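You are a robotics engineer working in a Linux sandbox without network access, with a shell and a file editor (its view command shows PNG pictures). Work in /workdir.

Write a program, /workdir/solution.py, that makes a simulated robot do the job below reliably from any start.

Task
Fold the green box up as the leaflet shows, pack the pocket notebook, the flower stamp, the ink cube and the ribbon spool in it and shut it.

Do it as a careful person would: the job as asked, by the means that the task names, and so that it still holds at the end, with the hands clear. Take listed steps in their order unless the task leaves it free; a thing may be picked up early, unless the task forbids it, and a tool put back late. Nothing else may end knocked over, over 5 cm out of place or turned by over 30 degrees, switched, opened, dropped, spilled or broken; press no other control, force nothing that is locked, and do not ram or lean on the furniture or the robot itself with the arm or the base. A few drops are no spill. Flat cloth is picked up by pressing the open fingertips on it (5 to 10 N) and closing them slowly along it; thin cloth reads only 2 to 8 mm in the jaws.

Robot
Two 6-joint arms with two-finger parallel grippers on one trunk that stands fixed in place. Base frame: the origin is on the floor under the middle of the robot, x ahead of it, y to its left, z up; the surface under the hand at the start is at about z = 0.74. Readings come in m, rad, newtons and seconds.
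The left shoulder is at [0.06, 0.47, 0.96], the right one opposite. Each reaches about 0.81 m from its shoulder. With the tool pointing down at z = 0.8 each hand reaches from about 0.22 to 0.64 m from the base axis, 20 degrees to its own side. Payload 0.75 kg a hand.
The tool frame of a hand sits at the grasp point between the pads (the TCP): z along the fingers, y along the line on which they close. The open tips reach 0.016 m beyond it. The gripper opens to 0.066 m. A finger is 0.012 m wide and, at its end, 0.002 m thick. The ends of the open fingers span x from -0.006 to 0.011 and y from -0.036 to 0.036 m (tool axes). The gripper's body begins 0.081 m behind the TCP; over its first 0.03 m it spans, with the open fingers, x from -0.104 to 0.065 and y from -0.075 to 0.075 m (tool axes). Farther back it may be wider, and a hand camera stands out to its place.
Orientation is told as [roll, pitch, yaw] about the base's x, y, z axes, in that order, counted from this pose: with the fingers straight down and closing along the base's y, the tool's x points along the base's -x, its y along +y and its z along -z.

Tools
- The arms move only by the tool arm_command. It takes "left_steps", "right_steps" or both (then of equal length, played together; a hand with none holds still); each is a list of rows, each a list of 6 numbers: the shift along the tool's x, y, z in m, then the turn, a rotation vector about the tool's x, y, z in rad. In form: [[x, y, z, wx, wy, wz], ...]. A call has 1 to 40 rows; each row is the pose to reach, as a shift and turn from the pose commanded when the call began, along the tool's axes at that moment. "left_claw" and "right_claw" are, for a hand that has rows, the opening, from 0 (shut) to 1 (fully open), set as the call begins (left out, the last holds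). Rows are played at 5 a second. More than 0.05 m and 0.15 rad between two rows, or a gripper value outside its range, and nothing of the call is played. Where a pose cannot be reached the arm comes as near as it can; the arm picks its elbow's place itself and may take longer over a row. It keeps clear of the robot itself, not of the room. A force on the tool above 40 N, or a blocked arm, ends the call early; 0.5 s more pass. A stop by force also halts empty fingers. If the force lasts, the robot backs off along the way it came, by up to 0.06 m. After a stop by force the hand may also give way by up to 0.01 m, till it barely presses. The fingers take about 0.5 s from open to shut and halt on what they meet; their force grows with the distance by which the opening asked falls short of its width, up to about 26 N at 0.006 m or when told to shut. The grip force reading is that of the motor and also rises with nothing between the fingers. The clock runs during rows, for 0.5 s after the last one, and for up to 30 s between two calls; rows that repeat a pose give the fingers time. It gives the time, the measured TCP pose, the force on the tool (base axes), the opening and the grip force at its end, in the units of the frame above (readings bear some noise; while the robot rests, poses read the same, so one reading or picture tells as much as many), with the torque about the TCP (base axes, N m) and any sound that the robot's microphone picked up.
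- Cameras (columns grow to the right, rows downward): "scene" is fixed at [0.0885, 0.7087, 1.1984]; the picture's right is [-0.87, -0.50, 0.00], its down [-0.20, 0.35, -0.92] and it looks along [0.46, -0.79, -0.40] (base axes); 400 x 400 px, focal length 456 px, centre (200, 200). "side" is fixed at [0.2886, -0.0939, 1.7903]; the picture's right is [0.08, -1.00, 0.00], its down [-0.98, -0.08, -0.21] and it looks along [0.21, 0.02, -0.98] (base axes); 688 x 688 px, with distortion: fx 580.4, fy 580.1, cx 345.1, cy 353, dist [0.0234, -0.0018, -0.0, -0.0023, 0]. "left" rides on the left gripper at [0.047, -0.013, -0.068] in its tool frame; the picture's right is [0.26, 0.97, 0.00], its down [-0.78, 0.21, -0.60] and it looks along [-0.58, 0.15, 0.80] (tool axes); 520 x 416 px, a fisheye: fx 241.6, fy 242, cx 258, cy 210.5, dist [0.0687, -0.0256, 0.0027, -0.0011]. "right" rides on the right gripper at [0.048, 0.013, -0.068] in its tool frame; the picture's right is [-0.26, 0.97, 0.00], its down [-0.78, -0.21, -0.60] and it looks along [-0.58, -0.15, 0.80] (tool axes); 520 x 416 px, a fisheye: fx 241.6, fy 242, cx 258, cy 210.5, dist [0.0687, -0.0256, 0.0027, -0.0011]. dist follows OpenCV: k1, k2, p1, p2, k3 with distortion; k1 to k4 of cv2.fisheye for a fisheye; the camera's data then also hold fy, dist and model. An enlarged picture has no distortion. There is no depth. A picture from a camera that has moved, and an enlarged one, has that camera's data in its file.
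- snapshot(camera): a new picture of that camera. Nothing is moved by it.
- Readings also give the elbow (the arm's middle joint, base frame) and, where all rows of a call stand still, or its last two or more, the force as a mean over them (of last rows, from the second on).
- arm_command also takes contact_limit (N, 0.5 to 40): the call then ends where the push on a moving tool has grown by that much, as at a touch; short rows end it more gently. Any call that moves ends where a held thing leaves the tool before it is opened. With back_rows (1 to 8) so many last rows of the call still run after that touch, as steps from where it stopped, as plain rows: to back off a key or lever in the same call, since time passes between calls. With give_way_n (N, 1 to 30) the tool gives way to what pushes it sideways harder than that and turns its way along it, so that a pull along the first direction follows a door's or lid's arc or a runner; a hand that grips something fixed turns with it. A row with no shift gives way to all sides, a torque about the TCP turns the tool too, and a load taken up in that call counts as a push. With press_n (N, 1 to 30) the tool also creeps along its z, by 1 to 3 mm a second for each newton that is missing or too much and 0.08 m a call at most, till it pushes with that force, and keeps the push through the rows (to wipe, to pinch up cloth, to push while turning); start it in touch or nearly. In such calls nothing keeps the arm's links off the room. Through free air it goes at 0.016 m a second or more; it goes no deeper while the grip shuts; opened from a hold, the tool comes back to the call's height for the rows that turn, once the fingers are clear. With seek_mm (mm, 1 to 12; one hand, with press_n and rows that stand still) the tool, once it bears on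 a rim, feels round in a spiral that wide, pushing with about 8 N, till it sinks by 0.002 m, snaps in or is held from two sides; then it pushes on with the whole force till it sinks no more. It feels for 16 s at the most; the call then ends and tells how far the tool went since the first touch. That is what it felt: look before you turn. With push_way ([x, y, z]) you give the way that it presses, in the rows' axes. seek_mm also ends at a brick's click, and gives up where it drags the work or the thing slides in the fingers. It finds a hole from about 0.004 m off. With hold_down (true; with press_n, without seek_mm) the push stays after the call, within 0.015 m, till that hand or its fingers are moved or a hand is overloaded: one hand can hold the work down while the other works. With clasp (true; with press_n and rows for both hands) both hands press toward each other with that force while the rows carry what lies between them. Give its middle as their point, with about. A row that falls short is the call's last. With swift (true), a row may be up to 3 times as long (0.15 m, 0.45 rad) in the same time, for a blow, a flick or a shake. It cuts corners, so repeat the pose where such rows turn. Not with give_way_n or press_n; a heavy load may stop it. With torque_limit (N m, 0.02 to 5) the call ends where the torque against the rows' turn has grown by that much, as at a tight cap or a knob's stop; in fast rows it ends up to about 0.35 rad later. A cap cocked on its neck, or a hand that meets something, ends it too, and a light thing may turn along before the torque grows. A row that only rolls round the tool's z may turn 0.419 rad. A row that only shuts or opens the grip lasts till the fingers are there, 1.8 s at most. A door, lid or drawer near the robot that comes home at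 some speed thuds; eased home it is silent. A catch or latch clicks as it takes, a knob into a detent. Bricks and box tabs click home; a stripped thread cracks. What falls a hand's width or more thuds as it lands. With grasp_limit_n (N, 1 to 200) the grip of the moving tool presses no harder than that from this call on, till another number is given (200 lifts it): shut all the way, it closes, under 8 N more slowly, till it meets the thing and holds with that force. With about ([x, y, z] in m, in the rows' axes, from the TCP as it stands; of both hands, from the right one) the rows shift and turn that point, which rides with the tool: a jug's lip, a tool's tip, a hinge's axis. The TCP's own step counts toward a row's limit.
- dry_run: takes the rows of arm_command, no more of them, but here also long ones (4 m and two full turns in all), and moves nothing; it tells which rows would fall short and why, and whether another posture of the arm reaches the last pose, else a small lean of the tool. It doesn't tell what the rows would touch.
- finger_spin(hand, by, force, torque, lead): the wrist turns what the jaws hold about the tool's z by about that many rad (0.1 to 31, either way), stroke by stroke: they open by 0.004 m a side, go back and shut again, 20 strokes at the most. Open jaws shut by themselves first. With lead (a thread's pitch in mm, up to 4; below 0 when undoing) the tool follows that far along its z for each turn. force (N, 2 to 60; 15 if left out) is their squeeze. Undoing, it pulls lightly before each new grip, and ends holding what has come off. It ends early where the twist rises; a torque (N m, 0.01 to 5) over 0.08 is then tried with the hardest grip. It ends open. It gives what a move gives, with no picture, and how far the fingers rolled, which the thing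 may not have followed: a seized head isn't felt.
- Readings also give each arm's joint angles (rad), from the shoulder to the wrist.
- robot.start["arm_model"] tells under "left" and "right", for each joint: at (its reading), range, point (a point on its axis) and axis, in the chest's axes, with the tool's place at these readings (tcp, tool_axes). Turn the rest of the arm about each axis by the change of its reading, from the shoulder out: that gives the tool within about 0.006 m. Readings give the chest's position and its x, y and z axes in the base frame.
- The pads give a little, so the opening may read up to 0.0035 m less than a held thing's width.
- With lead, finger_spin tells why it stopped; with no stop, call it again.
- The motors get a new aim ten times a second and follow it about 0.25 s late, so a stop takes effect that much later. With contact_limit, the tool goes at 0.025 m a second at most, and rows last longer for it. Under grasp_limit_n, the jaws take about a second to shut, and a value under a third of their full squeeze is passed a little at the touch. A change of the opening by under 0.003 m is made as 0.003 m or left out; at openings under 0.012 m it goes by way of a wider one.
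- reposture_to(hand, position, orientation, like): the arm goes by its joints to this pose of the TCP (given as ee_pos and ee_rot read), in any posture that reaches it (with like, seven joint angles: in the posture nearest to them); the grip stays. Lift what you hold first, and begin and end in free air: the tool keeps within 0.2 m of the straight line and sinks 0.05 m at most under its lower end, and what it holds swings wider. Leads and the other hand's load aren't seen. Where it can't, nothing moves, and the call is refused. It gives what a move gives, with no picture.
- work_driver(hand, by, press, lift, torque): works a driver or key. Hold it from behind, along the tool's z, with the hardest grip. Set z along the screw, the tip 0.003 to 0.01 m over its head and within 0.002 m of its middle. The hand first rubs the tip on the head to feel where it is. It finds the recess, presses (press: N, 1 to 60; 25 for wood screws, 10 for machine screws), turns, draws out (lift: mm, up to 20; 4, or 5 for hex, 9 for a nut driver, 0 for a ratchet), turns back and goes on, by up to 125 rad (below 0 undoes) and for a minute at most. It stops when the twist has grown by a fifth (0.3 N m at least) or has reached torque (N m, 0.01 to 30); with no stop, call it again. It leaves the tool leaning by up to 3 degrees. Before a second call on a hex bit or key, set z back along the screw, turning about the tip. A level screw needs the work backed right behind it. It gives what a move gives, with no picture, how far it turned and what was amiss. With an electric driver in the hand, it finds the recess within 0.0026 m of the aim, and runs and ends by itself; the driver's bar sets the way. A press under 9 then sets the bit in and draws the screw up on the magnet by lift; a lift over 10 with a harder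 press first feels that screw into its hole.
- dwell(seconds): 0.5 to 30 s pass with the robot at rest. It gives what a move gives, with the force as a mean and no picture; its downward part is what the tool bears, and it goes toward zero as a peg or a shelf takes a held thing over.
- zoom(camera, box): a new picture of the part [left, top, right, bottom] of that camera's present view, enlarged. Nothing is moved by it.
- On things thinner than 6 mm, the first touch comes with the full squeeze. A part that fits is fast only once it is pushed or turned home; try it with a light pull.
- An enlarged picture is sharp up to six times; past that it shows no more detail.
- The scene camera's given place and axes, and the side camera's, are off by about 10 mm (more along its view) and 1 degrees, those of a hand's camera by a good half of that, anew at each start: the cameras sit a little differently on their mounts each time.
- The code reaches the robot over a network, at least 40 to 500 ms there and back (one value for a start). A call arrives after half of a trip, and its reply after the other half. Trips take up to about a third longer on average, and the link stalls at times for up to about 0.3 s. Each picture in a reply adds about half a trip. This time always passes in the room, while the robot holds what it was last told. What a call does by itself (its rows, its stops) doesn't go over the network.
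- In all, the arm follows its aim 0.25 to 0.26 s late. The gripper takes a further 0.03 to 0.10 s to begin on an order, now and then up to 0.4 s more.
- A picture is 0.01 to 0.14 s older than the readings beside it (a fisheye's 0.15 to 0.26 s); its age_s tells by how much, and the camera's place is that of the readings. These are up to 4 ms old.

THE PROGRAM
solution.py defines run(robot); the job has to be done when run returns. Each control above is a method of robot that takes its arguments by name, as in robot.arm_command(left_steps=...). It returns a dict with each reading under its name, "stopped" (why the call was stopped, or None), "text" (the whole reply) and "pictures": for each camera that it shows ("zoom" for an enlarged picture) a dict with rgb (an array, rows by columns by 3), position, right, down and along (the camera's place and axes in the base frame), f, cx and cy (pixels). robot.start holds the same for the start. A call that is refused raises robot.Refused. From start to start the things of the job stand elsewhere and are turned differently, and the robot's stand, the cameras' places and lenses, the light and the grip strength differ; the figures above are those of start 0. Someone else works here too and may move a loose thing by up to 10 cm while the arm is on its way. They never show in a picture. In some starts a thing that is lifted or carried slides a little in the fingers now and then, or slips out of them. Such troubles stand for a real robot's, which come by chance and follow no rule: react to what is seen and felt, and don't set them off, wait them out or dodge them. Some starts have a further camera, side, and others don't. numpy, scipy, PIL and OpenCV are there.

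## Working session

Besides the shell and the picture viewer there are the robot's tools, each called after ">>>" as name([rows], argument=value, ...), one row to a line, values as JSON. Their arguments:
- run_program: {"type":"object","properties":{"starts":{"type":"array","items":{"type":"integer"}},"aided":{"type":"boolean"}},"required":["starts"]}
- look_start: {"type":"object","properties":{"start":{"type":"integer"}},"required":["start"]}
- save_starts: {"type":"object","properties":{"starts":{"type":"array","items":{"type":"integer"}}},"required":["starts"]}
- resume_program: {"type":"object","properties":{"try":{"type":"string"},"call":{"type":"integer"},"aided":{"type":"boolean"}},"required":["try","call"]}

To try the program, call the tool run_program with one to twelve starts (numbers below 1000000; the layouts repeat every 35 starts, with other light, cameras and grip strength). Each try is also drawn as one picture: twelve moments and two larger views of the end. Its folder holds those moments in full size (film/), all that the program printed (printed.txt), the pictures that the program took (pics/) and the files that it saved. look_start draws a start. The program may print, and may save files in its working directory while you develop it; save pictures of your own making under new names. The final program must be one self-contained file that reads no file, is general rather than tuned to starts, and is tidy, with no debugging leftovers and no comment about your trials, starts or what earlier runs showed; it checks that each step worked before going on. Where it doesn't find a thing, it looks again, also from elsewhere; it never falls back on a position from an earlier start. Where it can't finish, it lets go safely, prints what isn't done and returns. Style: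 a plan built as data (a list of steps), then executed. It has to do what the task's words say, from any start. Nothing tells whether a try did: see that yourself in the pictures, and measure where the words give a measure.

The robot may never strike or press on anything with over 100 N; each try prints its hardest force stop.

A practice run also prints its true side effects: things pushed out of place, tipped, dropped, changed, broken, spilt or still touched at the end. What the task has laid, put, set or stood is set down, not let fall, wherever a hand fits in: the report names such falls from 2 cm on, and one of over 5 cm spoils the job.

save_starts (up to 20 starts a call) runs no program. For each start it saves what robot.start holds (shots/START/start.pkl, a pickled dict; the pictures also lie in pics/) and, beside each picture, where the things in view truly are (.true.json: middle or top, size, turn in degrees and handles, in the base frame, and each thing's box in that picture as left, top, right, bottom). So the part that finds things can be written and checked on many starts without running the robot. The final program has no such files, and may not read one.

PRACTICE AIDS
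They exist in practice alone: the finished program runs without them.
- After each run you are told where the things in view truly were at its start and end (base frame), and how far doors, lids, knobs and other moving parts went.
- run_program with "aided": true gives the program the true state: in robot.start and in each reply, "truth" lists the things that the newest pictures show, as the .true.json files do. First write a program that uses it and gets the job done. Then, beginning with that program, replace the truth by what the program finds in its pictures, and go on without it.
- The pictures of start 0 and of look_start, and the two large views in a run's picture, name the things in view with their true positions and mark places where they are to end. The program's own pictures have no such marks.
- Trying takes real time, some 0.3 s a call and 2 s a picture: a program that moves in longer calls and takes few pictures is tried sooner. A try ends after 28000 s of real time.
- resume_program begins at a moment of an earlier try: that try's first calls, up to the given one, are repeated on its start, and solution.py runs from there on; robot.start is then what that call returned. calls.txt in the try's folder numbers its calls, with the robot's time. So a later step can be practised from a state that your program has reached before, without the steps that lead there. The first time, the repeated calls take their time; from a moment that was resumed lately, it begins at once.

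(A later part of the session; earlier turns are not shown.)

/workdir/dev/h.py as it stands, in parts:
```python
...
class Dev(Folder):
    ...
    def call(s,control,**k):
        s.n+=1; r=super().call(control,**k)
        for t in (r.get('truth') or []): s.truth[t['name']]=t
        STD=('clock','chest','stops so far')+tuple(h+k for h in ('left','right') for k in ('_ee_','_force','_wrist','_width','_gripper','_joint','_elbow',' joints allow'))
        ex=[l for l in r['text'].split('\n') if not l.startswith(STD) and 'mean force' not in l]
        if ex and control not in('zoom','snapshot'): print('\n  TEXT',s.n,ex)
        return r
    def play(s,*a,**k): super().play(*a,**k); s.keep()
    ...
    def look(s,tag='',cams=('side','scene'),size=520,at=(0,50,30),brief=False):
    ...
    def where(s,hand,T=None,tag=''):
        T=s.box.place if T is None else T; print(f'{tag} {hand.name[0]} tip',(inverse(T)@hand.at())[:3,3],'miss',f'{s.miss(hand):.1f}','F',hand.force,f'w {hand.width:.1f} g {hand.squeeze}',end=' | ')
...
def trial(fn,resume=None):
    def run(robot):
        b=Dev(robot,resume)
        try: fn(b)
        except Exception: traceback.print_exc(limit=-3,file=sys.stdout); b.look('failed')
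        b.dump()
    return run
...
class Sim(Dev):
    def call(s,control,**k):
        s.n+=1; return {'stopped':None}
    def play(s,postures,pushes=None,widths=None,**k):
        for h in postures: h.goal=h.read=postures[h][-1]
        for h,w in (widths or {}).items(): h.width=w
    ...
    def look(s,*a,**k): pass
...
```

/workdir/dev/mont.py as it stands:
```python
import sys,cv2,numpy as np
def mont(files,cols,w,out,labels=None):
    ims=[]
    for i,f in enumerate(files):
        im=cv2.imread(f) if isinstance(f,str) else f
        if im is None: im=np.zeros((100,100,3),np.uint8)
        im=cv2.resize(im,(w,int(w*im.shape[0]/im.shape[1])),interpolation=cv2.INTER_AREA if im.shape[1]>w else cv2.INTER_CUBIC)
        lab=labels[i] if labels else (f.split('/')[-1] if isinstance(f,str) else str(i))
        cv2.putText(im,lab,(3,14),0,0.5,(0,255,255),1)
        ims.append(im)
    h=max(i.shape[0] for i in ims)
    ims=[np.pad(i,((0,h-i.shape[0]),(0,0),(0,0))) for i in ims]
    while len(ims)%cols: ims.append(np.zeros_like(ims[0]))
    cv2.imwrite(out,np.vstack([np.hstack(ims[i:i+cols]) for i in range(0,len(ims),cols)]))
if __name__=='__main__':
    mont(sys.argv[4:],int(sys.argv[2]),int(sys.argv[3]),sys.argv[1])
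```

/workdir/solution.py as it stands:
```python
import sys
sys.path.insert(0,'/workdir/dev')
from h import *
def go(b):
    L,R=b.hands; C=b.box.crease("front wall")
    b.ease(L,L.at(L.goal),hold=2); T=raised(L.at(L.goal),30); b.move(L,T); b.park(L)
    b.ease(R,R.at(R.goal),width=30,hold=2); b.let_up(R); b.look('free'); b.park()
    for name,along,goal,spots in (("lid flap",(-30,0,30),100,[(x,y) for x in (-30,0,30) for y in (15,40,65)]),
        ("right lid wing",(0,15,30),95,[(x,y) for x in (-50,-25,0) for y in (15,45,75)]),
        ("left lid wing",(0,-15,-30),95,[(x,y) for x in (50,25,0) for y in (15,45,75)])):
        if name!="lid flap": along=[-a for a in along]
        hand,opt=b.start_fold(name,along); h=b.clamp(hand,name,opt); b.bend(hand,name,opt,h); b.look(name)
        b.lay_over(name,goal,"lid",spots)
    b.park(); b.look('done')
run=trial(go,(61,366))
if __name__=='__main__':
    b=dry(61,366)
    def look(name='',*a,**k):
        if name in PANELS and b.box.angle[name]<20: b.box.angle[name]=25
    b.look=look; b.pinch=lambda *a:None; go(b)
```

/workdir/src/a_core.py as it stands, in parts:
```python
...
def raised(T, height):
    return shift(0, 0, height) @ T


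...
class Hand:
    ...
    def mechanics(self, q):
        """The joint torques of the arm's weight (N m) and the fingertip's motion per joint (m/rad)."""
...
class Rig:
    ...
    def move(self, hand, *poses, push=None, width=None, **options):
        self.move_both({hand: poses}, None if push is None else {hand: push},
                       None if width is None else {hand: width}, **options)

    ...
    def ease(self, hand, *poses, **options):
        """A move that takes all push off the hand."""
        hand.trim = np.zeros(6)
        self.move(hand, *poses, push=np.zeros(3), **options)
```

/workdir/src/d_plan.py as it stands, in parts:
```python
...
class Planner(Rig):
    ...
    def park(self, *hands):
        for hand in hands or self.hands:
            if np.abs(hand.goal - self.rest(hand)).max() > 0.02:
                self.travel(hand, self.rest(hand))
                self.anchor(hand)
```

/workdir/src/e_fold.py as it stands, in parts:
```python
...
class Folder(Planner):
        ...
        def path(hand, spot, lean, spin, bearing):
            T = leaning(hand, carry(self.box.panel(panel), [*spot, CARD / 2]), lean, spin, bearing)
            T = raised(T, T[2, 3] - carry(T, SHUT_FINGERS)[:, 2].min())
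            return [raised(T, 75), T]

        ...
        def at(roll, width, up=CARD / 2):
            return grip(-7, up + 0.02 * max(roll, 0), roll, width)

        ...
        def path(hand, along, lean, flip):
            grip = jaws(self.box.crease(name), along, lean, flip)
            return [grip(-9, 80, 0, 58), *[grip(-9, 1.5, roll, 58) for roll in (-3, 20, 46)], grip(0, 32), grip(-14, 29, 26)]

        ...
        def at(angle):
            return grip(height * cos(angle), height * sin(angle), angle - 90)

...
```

View /tmp/m.png

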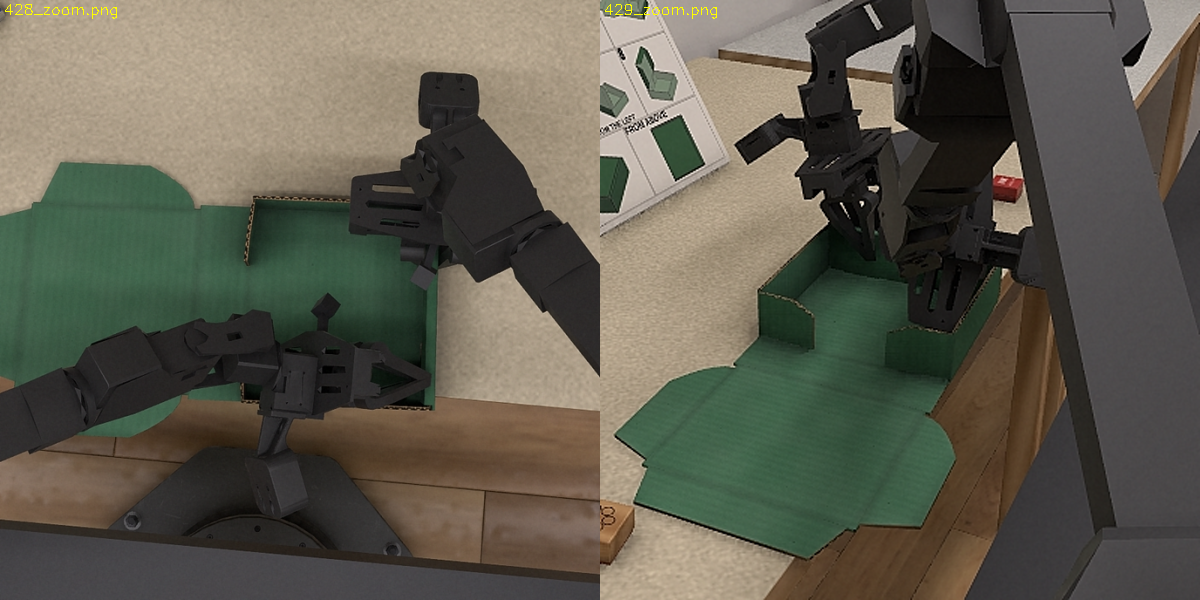

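```bash
cd /workdir; cp solution.py /tmp/wings.py; python3 - <<'E'
s=open('solution.py').read()
s=s.replace("b.ease(L,L.at(L.goal),hold=2); T=raised(L.at(L.goal),30); b.move(L,T); b.park(L)","""b.where(L); b.ease(L,L.at(L.goal),hold=2); b.where(L); print()
    for i in range(5): b.move(L,raised(L.at(L.goal),12)); b.where(L); print(np.round(L.read-L.goal,2).tolist())
    b.park(L)""")
open('solution.py','w').write(s)
E
```

```text
(no output)
```

>>> resume_program(try="061_start0", call=366, aided=true)

```text
start 0: the program ran to its end; ended at 630 s after 7 calls; force stops 1, the hardest at 40 N; side effects: kit box front is still touched; kit box roll is still touched; kit box inner is still touched; kit box left side is still touched; picture: runs/064_start0/film.png
truly, at the start (base frame, m): green box middle [0.487, -0.109, 0.741], turned -1.0 degrees; pocket notebook middle [0.627, 0.297, 0.748], turned -35.0 degrees; green box inside top [0.487, -0.107, 0.743], turned -1.0 degrees; flower stamp middle [0.43, 0.277, 0.75], turned 10.0 degrees; ink cube middle [0.37, -0.438, 0.75], turned -88.0 degrees; ribbon spool middle [0.558, -0.429, 0.749], turned -169.0 degrees; green box left front ear middle [0.376, -0.215, 0.741], turned to -0.0 degrees (shut 90.0, open 0.0); green box left side middle [0.377, -0.108, 0.741], turned to 0.0 degrees (shut 90.0, open 0.0); green box front wall middle [0.486, -0.214, 0.741], turned to -0.0 degrees (shut 90.0, open 0.0); green box wall top middle [0.486, -0.241, 0.741], turned to -0.0 degrees (shut 90.0, open 0.0); green box inner wall middle [0.485, -0.268, 0.741], turned to 0.0 degrees (shut 90.0, open 0.0); green box left lid wing middle [0.39, 0.101, 0.741], turned to 0.0 degrees (shut 90.0, open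 0.0); green box left back ear middle [0.379, -0.003, 0.741], turned to 0.0 degrees (shut 90.0, open 0.0); green box back wall middle [0.489, -0.004, 0.741], turned to -0.0 degrees (shut 90.0, open 0.0); green box right front ear middle [0.596, -0.218, 0.741], turned to -0.0 degrees (shut 90.0, open 0.0); green box lid middle [0.49, 0.096, 0.741], turned to 0.0 degrees (shut 90.0, open 0.0)
truly, at the end (base frame, m): green box middle [0.38, -0.09, 0.743], turned 3.0 degrees; pocket notebook middle [0.627, 0.297, 0.748], turned -35.0 degrees; green box inside top [0.38, -0.088, 0.744], turned 3.0 degrees; flower stamp middle [0.43, 0.277, 0.75], turned 10.0 degrees; ink cube middle [0.37, -0.438, 0.75], turned -88.0 degrees; ribbon spool middle [0.558, -0.429, 0.749], turned -169.0 degrees; green box inner wall middle [0.384, -0.165, 0.767], turned to 91.0 degrees (shut 90.0, open 0.0); green box front wall middle [0.385, -0.171, 0.766], turned to 89.5 degrees (shut 90.0, open 0.0); green box wall top middle [0.385, -0.168, 0.79], turned to 89.6 degrees (shut 90.0, open 0.0); green box left side middle [0.294, -0.094, 0.767], turned to 89.2 degrees (shut 90.0, open 0.0); green box right side middle [0.467, -0.085, 0.765], turned to 89.2 degrees (shut 90.0, open 0.0); green box left back ear middle [0.316, -0.012, 0.767], turned to 84.4 degrees (shut 90.0, open 0.0); green box right back ear middle [0.437, -0.006, 0.766], turned to 84.6 degrees (shut 90.0, open 0.0); green box back wall middle [0.375, 0.016, 0.743], turned to 0.1 degrees (shut 90.0, open 0.0); green box left lid wing middle [0.27, 0.114, 0.744], turned to 0.1 degrees (shut 90.0, open 0.0); green box lid middle [0.37, 0.115, 0.743], turned to -0.0 degrees (shut 90.0, open 0.0)
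truly, parts that move: green box left front ear turns from 90 (shut) to 0 (open) degrees: -0 at the start, -0 to 89.6 on the way, 89.6 at the end; green box left side turns from 90 (shut) to 0 (open) degrees: 0 at the start, 0 to 89.2 on the way, 89.2 at the end; green box front wall turns from 90 (shut) to 0 (open) degrees: -0 at the start, -0 to 89.9 on the way, 89.5 at the end; green box wall top turns from 90 (shut) to 0 (open) degrees: -0 at the start, -0 to 89.6 on the way, 89.6 at the end; green box inner wall turns from 90 (shut) to 0 (open) degrees: 0 at the start, 0 to 91 on the way, 91 at the end; green box left lid wing turns from 90 (shut) to 0 (open) degrees: 0 at the start, 0 to 0.1 on the way, 0.1 at the end; green box left back ear turns from 90 (shut) to 0 (open) degrees: 0 at the start, 0 to 84.4 on the way, 84.4 at the end; green box back wall turns from 90 (shut) to 0 (open) degrees: -0 at the start, -0.2 to 0.1 on the way, 0.1 at the end
 l tip [-62.  -80.4  48.7] miss 3.5 F [-1.   2.1 34.8] w 0.0 g 21.3 |  l tip [-62.5 -80.5  49.4] miss 2.9 F [-1.2  6.3  5.4] w 0.0 g 21.4 | 
 l tip [-64.3 -76.9  50.2] miss 12.0 F [  9.7 -14.3 -12.6] w 0.0 g 21.9 | [-0.01, 0.01, 0.0, -0.01, 0.0, 0.0]
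 l tip [-64.9 -75.2  51.2] miss 23.0 F [ 10.8 -19.7 -21.1] w 0.0 g 21.8 | [-0.0, 0.03, 0.0, 0.0, -0.0, -0.02]
 l tip [-65.7 -73.6  51. ] miss 35.3 F [ 15.1 -25.3 -26.1] w 0.0 g 22.0 | [-0.0, 0.05, -0.0, 0.0, -0.0, -0.02]

  TEXT 371 ['stopped in row 1 (left hand): the force on the tool passed its limit at 40 N (the readings are from after the stop); the commanded pose is now the measured one']
Traceback (most recent call last):
  File "/workdir/dev/h.py", line 32, in play
    def play(s,*a,**k): super().play(*a,**k); s.keep()
                        ~~~~~~~~~~~~^^^^^^^^
  File "a_core.py", line 262, in play
  File "a_core.py", line 289, in send
h.Trouble: the arm stopped in row 1 (left hand): the force on the tool passed its limit at 40 N (the readings are from after the stop); the commanded pose is now the measured one

 [373] failed [380.4 -89.5] 3.0 tilt 1 lfe=90 iw=91 fw=90 wt=90 ls=89 rs=89 lbe=84 rbe=85
```

```bash
cd /workdir; cat > solution.py <<'E'
import sys
sys.path.insert(0,'/workdir/dev')
from h import *
def go(b):
    L,R=b.hands
    r=b.call('dwell',seconds=0.5); print(r['text']); b.call('snapshot',camera='side'); b.call('snapshot',camera='scene'); b.call('snapshot',camera='right');b.call('snapshot',camera='left')
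    print(np.round(L.goal,3).tolist(),np.round(L.read,3).tolist())
run=trial(go,(64,370))
E
```

```text
(no output)
```

>>> resume_program(try="064_start0", call=370, aided=true)

```text
start 0: the program ran to its end; ended at 631 s after 5 calls; force stops 0; side effects: kit box front is still touched; kit box roll is still touched; kit box inner is still touched; kit box left side is still touched; picture: runs/065_start0/film.png
truly, at the start (base frame, m): green box middle [0.487, -0.109, 0.741], turned -1.0 degrees; pocket notebook middle [0.627, 0.297, 0.748], turned -35.0 degrees; green box inside top [0.487, -0.107, 0.743], turned -1.0 degrees; flower stamp middle [0.43, 0.277, 0.75], turned 10.0 degrees; ink cube middle [0.37, -0.438, 0.75], turned -88.0 degrees; ribbon spool middle [0.558, -0.429, 0.749], turned -169.0 degrees; green box left front ear middle [0.376, -0.215, 0.741], turned to -0.0 degrees (shut 90.0, open 0.0); green box left side middle [0.377, -0.108, 0.741], turned to 0.0 degrees (shut 90.0, open 0.0); green box front wall middle [0.486, -0.214, 0.741], turned to -0.0 degrees (shut 90.0, open 0.0); green box wall top middle [0.486, -0.241, 0.741], turned to -0.0 degrees (shut 90.0, open 0.0); green box inner wall middle [0.485, -0.268, 0.741], turned to 0.0 degrees (shut 90.0, open 0.0); green box left lid wing middle [0.39, 0.101, 0.741], turned to 0.0 degrees (shut 90.0, open 0.0); green box left back ear middle [0.379, -0.003, 0.741], turned to 0.0 degrees (shut 90.0, open 0.0); green box back wall middle [0.489, -0.004, 0.741], turned to -0.0 degrees (shut 90.0, open 0.0); green box right front ear middle [0.596, -0.218, 0.741], turned to -0.0 degrees (shut 90.0, open 0.0); green box lid middle [0.49, 0.096, 0.741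], turned to 0.0 degrees (shut 90.0, open 0.0)
truly, at the end (base frame, m): green box middle [0.381, -0.09, 0.742], turned 3.0 degrees; pocket notebook middle [0.627, 0.297, 0.748], turned -35.0 degrees; green box inside top [0.381, -0.088, 0.744], turned 3.0 degrees; flower stamp middle [0.43, 0.277, 0.75], turned 10.0 degrees; ink cube middle [0.37, -0.438, 0.75], turned -88.0 degrees; ribbon spool middle [0.558, -0.429, 0.749], turned -169.0 degrees; green box inner wall middle [0.385, -0.165, 0.766], turned to 91.0 degrees (shut 90.0, open 0.0); green box front wall middle [0.385, -0.171, 0.766], turned to 89.6 degrees (shut 90.0, open 0.0); green box wall top middle [0.385, -0.168, 0.789], turned to 89.6 degrees (shut 90.0, open 0.0); green box left side middle [0.294, -0.094, 0.767], turned to 89.2 degrees (shut 90.0, open 0.0); green box right side middle [0.468, -0.085, 0.765], turned to 89.2 degrees (shut 90.0, open 0.0); green box left back ear middle [0.316, -0.012, 0.767], turned to 84.4 degrees (shut 90.0, open 0.0); green box right back ear middle [0.437, -0.006, 0.766], turned to 84.6 degrees (shut 90.0, open 0.0); green box back wall middle [0.375, 0.016, 0.742], turned to -0.0 degrees (shut 90.0, open 0.0); green box left lid wing middle [0.27, 0.113, 0.743], turned to 0.1 degrees (shut 90.0, open 0.0); green box lid middle [0.37, 0.115, 0.742], turned to 0.0 degrees (shut 90.0, open 0.0)
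truly, parts that move: green box left front ear turns from 90 (shut) to 0 (open) degrees: -0 at the start, -0 to -0 on the way, -0 at the end; green box left side turns from 90 (shut) to 0 (open) degrees: 0 at the start, 0 to 89.2 on the way, 89.2 at the end; green box front wall turns from 90 (shut) to 0 (open) degrees: -0 at the start, -0 to 89.9 on the way, 89.6 at the end; green box wall top turns from 90 (shut) to 0 (open) degrees: -0 at the start, -0 to 89.6 on the way, 89.6 at the end; green box inner wall turns from 90 (shut) to 0 (open) degrees: 0 at the start, 0 to 91 on the way, 91 at the end; green box left lid wing turns from 90 (shut) to 0 (open) degrees: 0 at the start, 0 to 0.1 on the way, 0.1 at the end; green box left back ear turns from 90 (shut) to 0 (open) degrees: 0 at the start, 0 to 84.4 on the way, 84.4 at the end; green box back wall turns from 90 (shut) to 0 (open) degrees: -0 at the start, -0.2 to -0 on the way, -0 at the end
clock: 630.0
left_ee_pos: [0.3361, -0.1483, 0.8008]
left_ee_rot: [1.082, -0.066, -3.02]
left_force: [14.3, -24.7, -26.8]
left_mean force: [14.56, -24.34, -26.22]
left_wrist_torque: [-0.18, 0.15, -0.55]
left_width: 0.0
left_gripper_force: 21.5
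left_joint angles: [1.038, 0.962, 0.0, 1.288, 1.916, 0.415, 2.623]
left_elbow: [0.2021, 0.2291, 1.0829]
right_ee_pos: [0.4315, -0.1672, 0.7787]
right_ee_rot: [0.012, 0.284, -0.054]
right_force: [-1.7, 1.2, 4.6]
right_mean force: [-3.42, 0.41, 4.17]
right_wrist_torque: [-0.09, 0.09, 0.16]
right_width: 0.0086
right_gripper_force: 26.3
right_joint angles: [0.607, 0.826, 0.0, 1.267, 0.192, 1.276, 0.585]
right_elbow: [0.274, -0.321, 1.12]
chest position: [0.0001, -0.0001, 0.9599]
chest axes: [[1.0, 0.0, 0.0], [0.0, 1.0, 0.0], [0.0, 0.0, 1.0]]
[1.042, 0.912, 1.288, 1.92, 0.419, 2.636] [1.038, 0.96, 1.289, 1.913, 0.417, 2.624]
```

```bash
cd /workdir; P=runs/065_start0/pics; python3 dev/mont.py /tmp/m.png 2 688 $(ls $P/*.png | tail -4)
```

```text
(no output)
```

View /tmp/m.png

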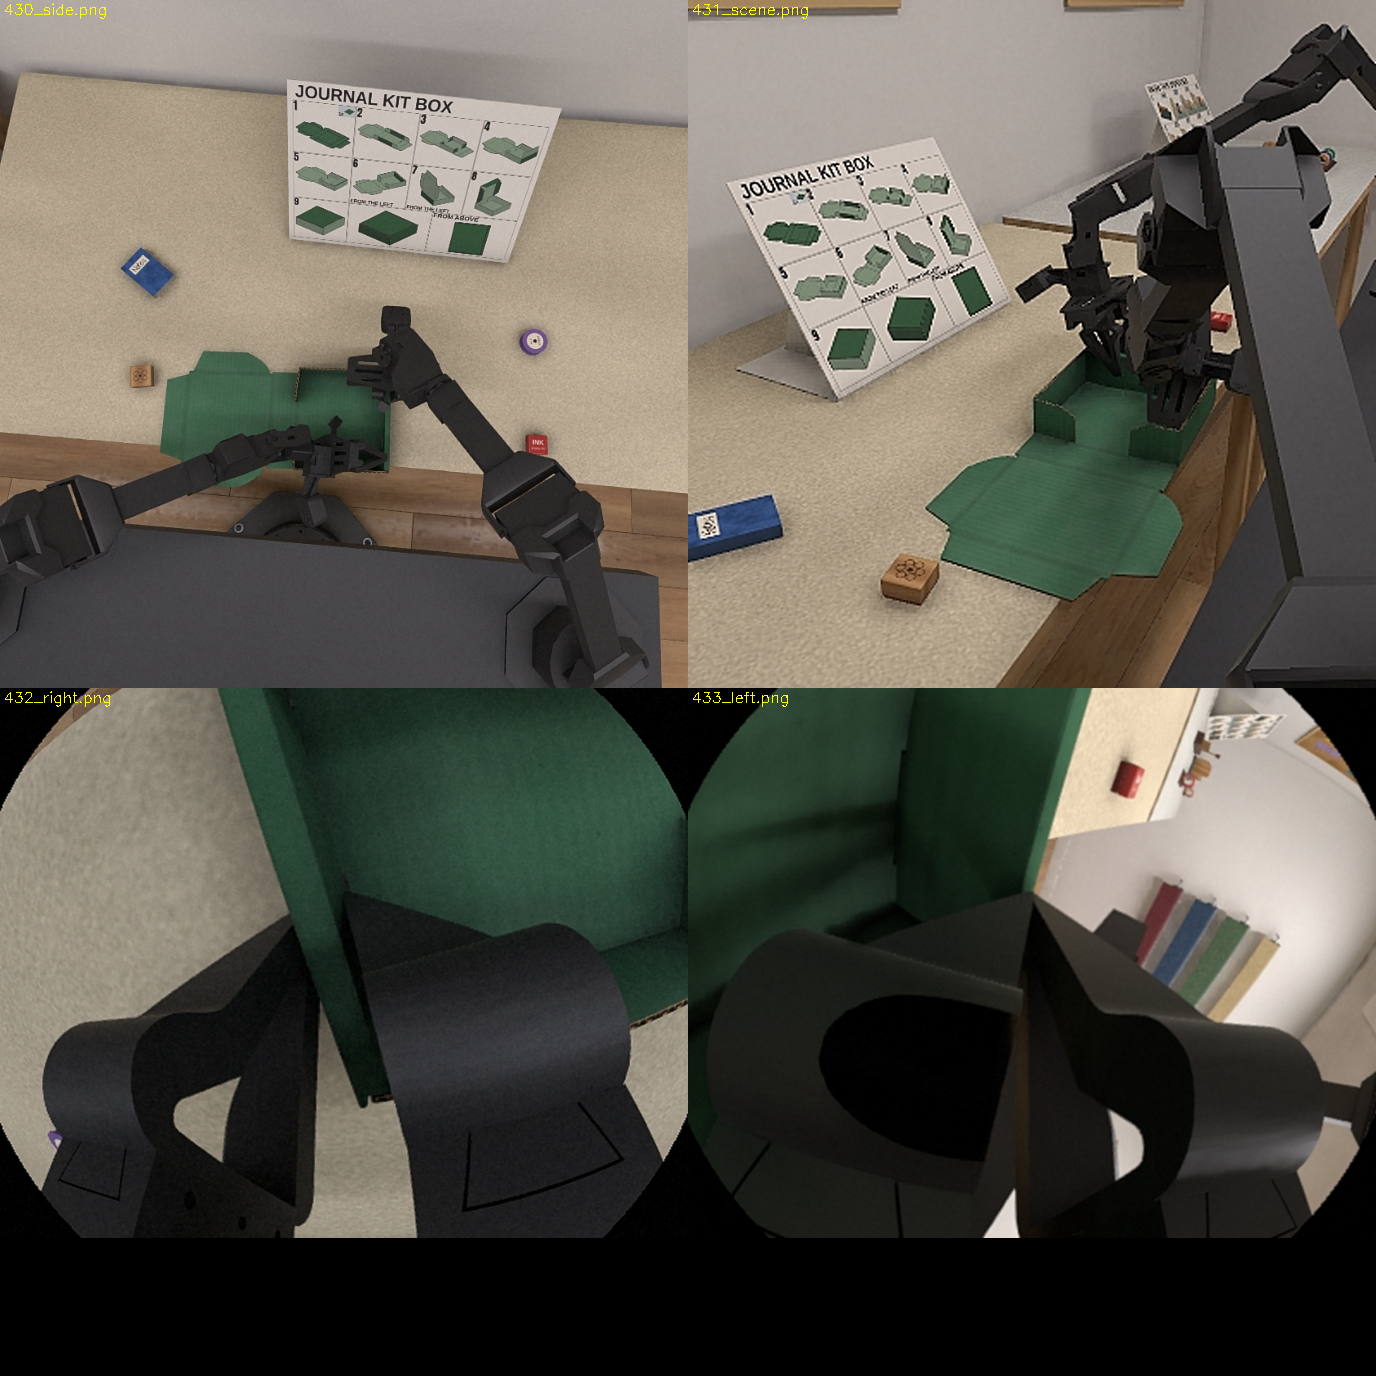

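```bash
cd /workdir; cat > solution.py <<'E'
import sys
sys.path.insert(0,'/workdir/dev')
from h import *
def go(b):
    L,R=b.hands
    def mv(dq,n=5):
        b.play({L:list(np.linspace(L.goal,L.goal+np.array(dq),n+1)[1:])}); print(dq,np.round(L.read-L.goal,3).tolist(),L.force,L.at()[:3,3],'wt %.1f'%L.mechanics(L.read)[0][1])
    mv([0,0.035,0,0,0,0]); mv([0,0,-0.07,0,0,0]); mv([0,0,-0.1,0,0,0]); b.look()
    mv([0,-0.02,0,0,0,0]); mv([0,-0.02,0,0,0,0]);mv([0,-0.02,0,0,0,0]); mv([0,-0.02,0,0,0,0])
run=trial(go,(64,370))
E
```

```text
(no output)
```

>>> resume_program(try="064_start0", call=370, aided=true)

```text
start 0: the program ran to its end; ended at 641 s after 11 calls; force stops 1, the hardest at 40 N; side effects: kit box front is still touched; kit box roll is still touched; kit box inner is still touched; picture: runs/066_start0/film.png
truly, at the start (base frame, m): green box middle [0.487, -0.109, 0.741], turned -1.0 degrees; pocket notebook middle [0.627, 0.297, 0.748], turned -35.0 degrees; green box inside top [0.487, -0.107, 0.743], turned -1.0 degrees; flower stamp middle [0.43, 0.277, 0.75], turned 10.0 degrees; ink cube middle [0.37, -0.438, 0.75], turned -88.0 degrees; ribbon spool middle [0.558, -0.429, 0.749], turned -169.0 degrees; green box left front ear middle [0.376, -0.215, 0.741], turned to -0.0 degrees (shut 90.0, open 0.0); green box left side middle [0.377, -0.108, 0.741], turned to 0.0 degrees (shut 90.0, open 0.0); green box front wall middle [0.486, -0.214, 0.741], turned to -0.0 degrees (shut 90.0, open 0.0); green box wall top middle [0.486, -0.241, 0.741], turned to -0.0 degrees (shut 90.0, open 0.0); green box inner wall middle [0.485, -0.268, 0.741], turned to 0.0 degrees (shut 90.0, open 0.0); green box left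 lid wing middle [0.39, 0.101, 0.741], turned to 0.0 degrees (shut 90.0, open 0.0); green box left back ear middle [0.379, -0.003, 0.741], turned to 0.0 degrees (shut 90.0, open 0.0); green box back wall middle [0.489, -0.004, 0.741], turned to -0.0 degrees (shut 90.0, open 0.0); green box right front ear middle [0.596, -0.218, 0.741], turned to -0.0 degrees (shut 90.0, open 0.0); green box lid middle [0.49, 0.096, 0.741], turned to 0.0 degrees (shut 90.0, open 0.0)
truly, at the end (base frame, m): green box middle [0.382, -0.108, 0.783], turned 13.0 degrees; pocket notebook middle [0.627, 0.297, 0.748], turned -35.0 degrees; green box inside top [0.382, -0.106, 0.784], turned 13.0 degrees; flower stamp middle [0.43, 0.277, 0.75], turned 10.0 degrees; ink cube middle [0.37, -0.438, 0.75], turned -88.0 degrees; ribbon spool middle [0.558, -0.429, 0.749], turned -169.0 degrees; green box right front ear middle [0.458, -0.173, 0.775], turned to 89.6 degrees (shut 90.0, open 0.0); green box front wall middle [0.407, -0.188, 0.799], turned to 89.5 degrees (shut 90.0, open 0.0); green box inner wall middle [0.406, -0.181, 0.8], turned to 91.2 degrees (shut 90.0, open 0.0); green box wall top middle [0.417, -0.184, 0.82], turned to 89.4 degrees (shut 90.0, open 0.0); green box left side middle [0.315, -0.125, 0.841], turned to 89.2 degrees (shut 90.0, open 0.0); green box right side middle [0.469, -0.09, 0.768], turned to 89.2 degrees (shut 90.0, open 0.0); green box left back ear middle [0.323, -0.04, 0.835], turned to 84.4 degrees (shut 90.0, open 0.0); green box right back ear middle [0.43, -0.017, 0.784], turned to 84.6 degrees (shut 90.0, open 0.0); green box back wall middle [0.362, -0.005, 0.789], turned to -1.4 degrees (shut 90.0, open 0.0); green box left lid wing middle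 [0.252, 0.076, 0.835], turned to 0.1 degrees (shut 90.0, open 0.0)
truly, parts that move: green box left front ear turns from 90 (shut) to 0 (open) degrees: -0 at the start, -0 to -0 on the way, -0 at the end; green box left side turns from 90 (shut) to 0 (open) degrees: 0 at the start, 0 to 89.2 on the way, 89.2 at the end; green box front wall turns from 90 (shut) to 0 (open) degrees: -0 at the start, -0 to 89.9 on the way, 89.5 at the end; green box wall top turns from 90 (shut) to 0 (open) degrees: -0 at the start, -0 to 89.6 on the way, 89.4 at the end; green box inner wall turns from 90 (shut) to 0 (open) degrees: 0 at the start, 0 to 91.2 on the way, 91.2 at the end; green box left lid wing turns from 90 (shut) to 0 (open) degrees: 0 at the start, 0 to 0.1 on the way, 0.1 at the end; green box left back ear turns from 90 (shut) to 0 (open) degrees: 0 at the start, 0 to 84.4 on the way, 84.4 at the end; green box back wall turns from 90 (shut) to 0 (open) degrees: -0 at the start, -1.6 to -0 on the way, -1.4 at the end
[0, 0.035, 0, 0, 0, 0] [-0.004, 0.013, 0.004, -0.0, -0.003, -0.016] [ 3.5 -4.2 -1.2] [ 322.6 -172.4  792.4] wt 8.6
[0, 0, -0.07, 0, 0, 0] [-0.007, 0.02, 0.015, -0.013, -0.008, 0.017] [-4.5 13.4 -0.9] [ 332.9 -184.   810. ] wt 8.8
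[0, 0, -0.1, 0, 0, 0] [-0.027, 0.021, 0.025, -0.006, -0.013, 0.002] [-6.1 18.9 -2.2] [ 358.3 -198.1  847.6] wt 9.0

 [375]  [ 386.4 -107.1] 13.5 tilt 23 fw=90 iw=91 wt=89 ls=89 rs=89 lbe=84 rbe=85 bw=-2 rfe=90
[0, -0.02, 0, 0, 0, 0] [-0.03, 0.041, 0.017, -0.013, -0.01, 0.001] [  7.7  -2.4 -19. ] [ 360.3 -198.7  850.5] wt 9.0
[0, -0.02, 0, 0, 0, 0] [-0.03, 0.06, 0.014, -0.013, -0.011, 0.002] [ 12.3 -12.7 -25.8] [ 361.4 -199.   852.5] wt 9.0
[0, -0.02, 0, 0, 0, 0] [-0.03, 0.078, 0.014, -0.021, -0.012, 0.009] [ 12.7 -14.7 -29.8] [ 361.4 -198.8  852.8] wt 9.0

  TEXT 379 ['stopped in row 5 (left hand): the force on the tool passed its limit at 40 N (the readings are from after the stop); the commanded pose is now the measured one']
Traceback (most recent call last):
  File "/workdir/dev/h.py", line 32, in play
    def play(s,*a,**k): super().play(*a,**k); s.keep()
                        ~~~~~~~~~~~~^^^^^^^^
  File "a_core.py", line 262, in play
  File "a_core.py", line 289, in send
h.Trouble: the arm stopped in row 5 (left hand): the force on the tool passed its limit at 40 N (the readings are from after the stop); the commanded pose is now the measured one

 [381] failed [ 386.6 -107.8] 14.3 tilt 25 fw=90 iw=91 wt=89 ls=89 rs=89 lbe=84 rbe=85 rfe=90
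```

```bash
cd /workdir; P=runs/066_start0/pics; python3 dev/mont.py /tmp/m.png 2 600 $(ls $P/*.png | tail -2)
```

```text
(no output)
```

View /tmp/m.png

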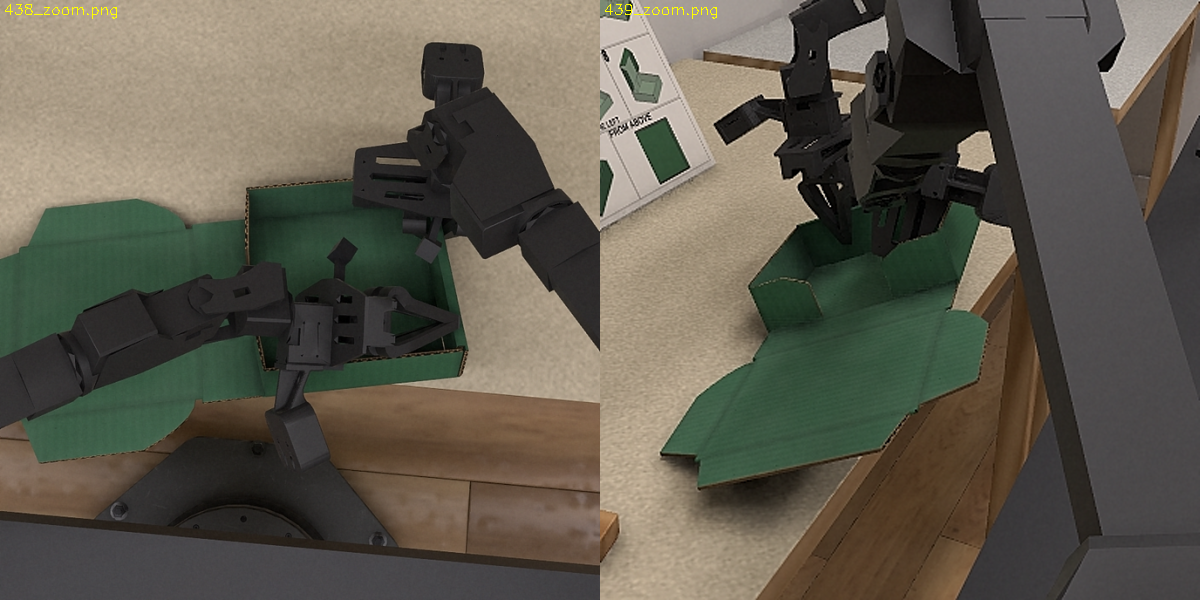

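```bash
cd /workdir; cat > solution.py <<'E'
import sys
sys.path.insert(0,'/workdir/dev')
from h import *
def go(b):
    b.park()
    for L in b.hands:
      for q in ([-0.2,0.6,1.2,0,0.5,0],[-0.2,0.8,1.1,0,0.5,0],[-0.2,0.9,1.0,0,0.4,0],[-0.2,1.0,0.7,0,0.4,0],[-0.2,1.1,0.55,0,0.3,0]):
        q=np.array(q)
        try:
            b.play({L:list(np.linspace(L.goal,q,20)[1:])}); a=L.read[1]-L.goal[1]
            b.play({L:list(np.linspace(q,q-[0,0.05,0,0,0,0],6)[1:])})
            print(L.name,'wt %.1f'%L.mechanics(q)[0][1],'lag down %.3f up %.3f'%(a,L.read[1]-L.goal[1]),L.force)
        except Trouble as e: print(e); break
run=trial(go)
E
```

```text
(no output)
```

>>> run_program(starts=[0], aided=true)

```text
start 0: the program ran to its end; ended at 72 s after 26 calls; force stops 0; side effects: none; picture: runs/067_start0/film.png
truly, at the start (base frame, m): green box middle [0.487, -0.109, 0.741], turned -1.0 degrees; pocket notebook middle [0.627, 0.297, 0.748], turned -35.0 degrees; green box inside top [0.487, -0.107, 0.743], turned -1.0 degrees; flower stamp middle [0.43, 0.277, 0.75], turned 10.0 degrees; ink cube middle [0.37, -0.438, 0.75], turned -88.0 degrees; ribbon spool middle [0.558, -0.429, 0.749], turned -169.0 degrees; green box left front ear middle [0.376, -0.215, 0.741], turned to -0.0 degrees (shut 90.0, open 0.0); green box left side middle [0.377, -0.108, 0.741], turned to 0.0 degrees (shut 90.0, open 0.0); green box front wall middle [0.486, -0.214, 0.741], turned to -0.0 degrees (shut 90.0, open 0.0); green box wall top middle [0.486, -0.241, 0.741], turned to -0.0 degrees (shut 90.0, open 0.0); green box inner wall middle [0.485, -0.268, 0.741], turned to 0.0 degrees (shut 90.0, open 0.0); green box left lid wing middle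 [0.39, 0.101, 0.741], turned to 0.0 degrees (shut 90.0, open 0.0); green box left back ear middle [0.379, -0.003, 0.741], turned to 0.0 degrees (shut 90.0, open 0.0); green box back wall middle [0.489, -0.004, 0.741], turned to -0.0 degrees (shut 90.0, open 0.0); green box right front ear middle [0.596, -0.218, 0.741], turned to -0.0 degrees (shut 90.0, open 0.0); green box lid middle [0.49, 0.096, 0.741], turned to 0.0 degrees (shut 90.0, open 0.0)
truly, at the end (base frame, m): green box middle [0.487, -0.109, 0.741], turned -1.0 degrees; pocket notebook middle [0.627, 0.297, 0.748], turned -35.0 degrees; green box inside top [0.487, -0.107, 0.743], turned -1.0 degrees; flower stamp middle [0.43, 0.277, 0.75], turned 10.0 degrees; ink cube middle [0.37, -0.438, 0.75], turned -88.0 degrees; ribbon spool middle [0.558, -0.429, 0.749], turned -169.0 degrees
truly, parts that move: green box left front ear turns from 90 (shut) to 0 (open) degrees: -0 at the start, -0 to -0 on the way, -0 at the end; green box left side turns from 90 (shut) to 0 (open) degrees: 0 at the start, 0 to 0 on the way, 0 at the end; green box front wall turns from 90 (shut) to 0 (open) degrees: -0 at the start, -0 to -0 on the way, -0 at the end; green box wall top turns from 90 (shut) to 0 (open) degrees: -0 at the start, -0 to -0 on the way, -0 at the end; green box inner wall turns from 90 (shut) to 0 (open) degrees: 0 at the start, 0 to 0 on the way, 0 at the end; green box left lid wing turns from 90 (shut) to 0 (open) degrees: 0 at the start, 0 to 0 on the way, 0 at the end; green box left back ear turns from 90 (shut) to 0 (open) degrees: 0 at the start, 0 to 0 on the way, 0 at the end; green box back wall turns from 90 (shut) to 0 (open) degrees: -0 at the start, -0 to -0 on the way,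 -0 at the end
left wt 8.2 lag down -0.002 up 0.000 [ 8.8  2.2 -3.1]
left wt 8.8 lag down 0.001 up 0.002 [ 2.6  0.3 -5.5]
left wt 9.2 lag down 0.001 up 0.000 [10.2  1.9 -4.7]
left wt 9.6 lag down -0.004 up 0.004 [ 5.3  2.  -5.2]
left wt 9.9 lag down -0.001 up 0.002 [-0.9 -0.9 -5.1]
right wt 8.2 lag down -0.002 up 0.003 [ 5.9 -2.  -3.6]
right wt 8.8 lag down -0.002 up 0.001 [ 6.3 -0.7 -4.1]
right wt 9.2 lag down -0.002 up 0.001 [ 7.6 -1.6 -6. ]
right wt 9.6 lag down 0.003 up 0.002 [ 5.6 -0.4 -4.1]
right wt 9.9 lag down 0.005 up 0.000 [15.  -3.4 -3.8]
```

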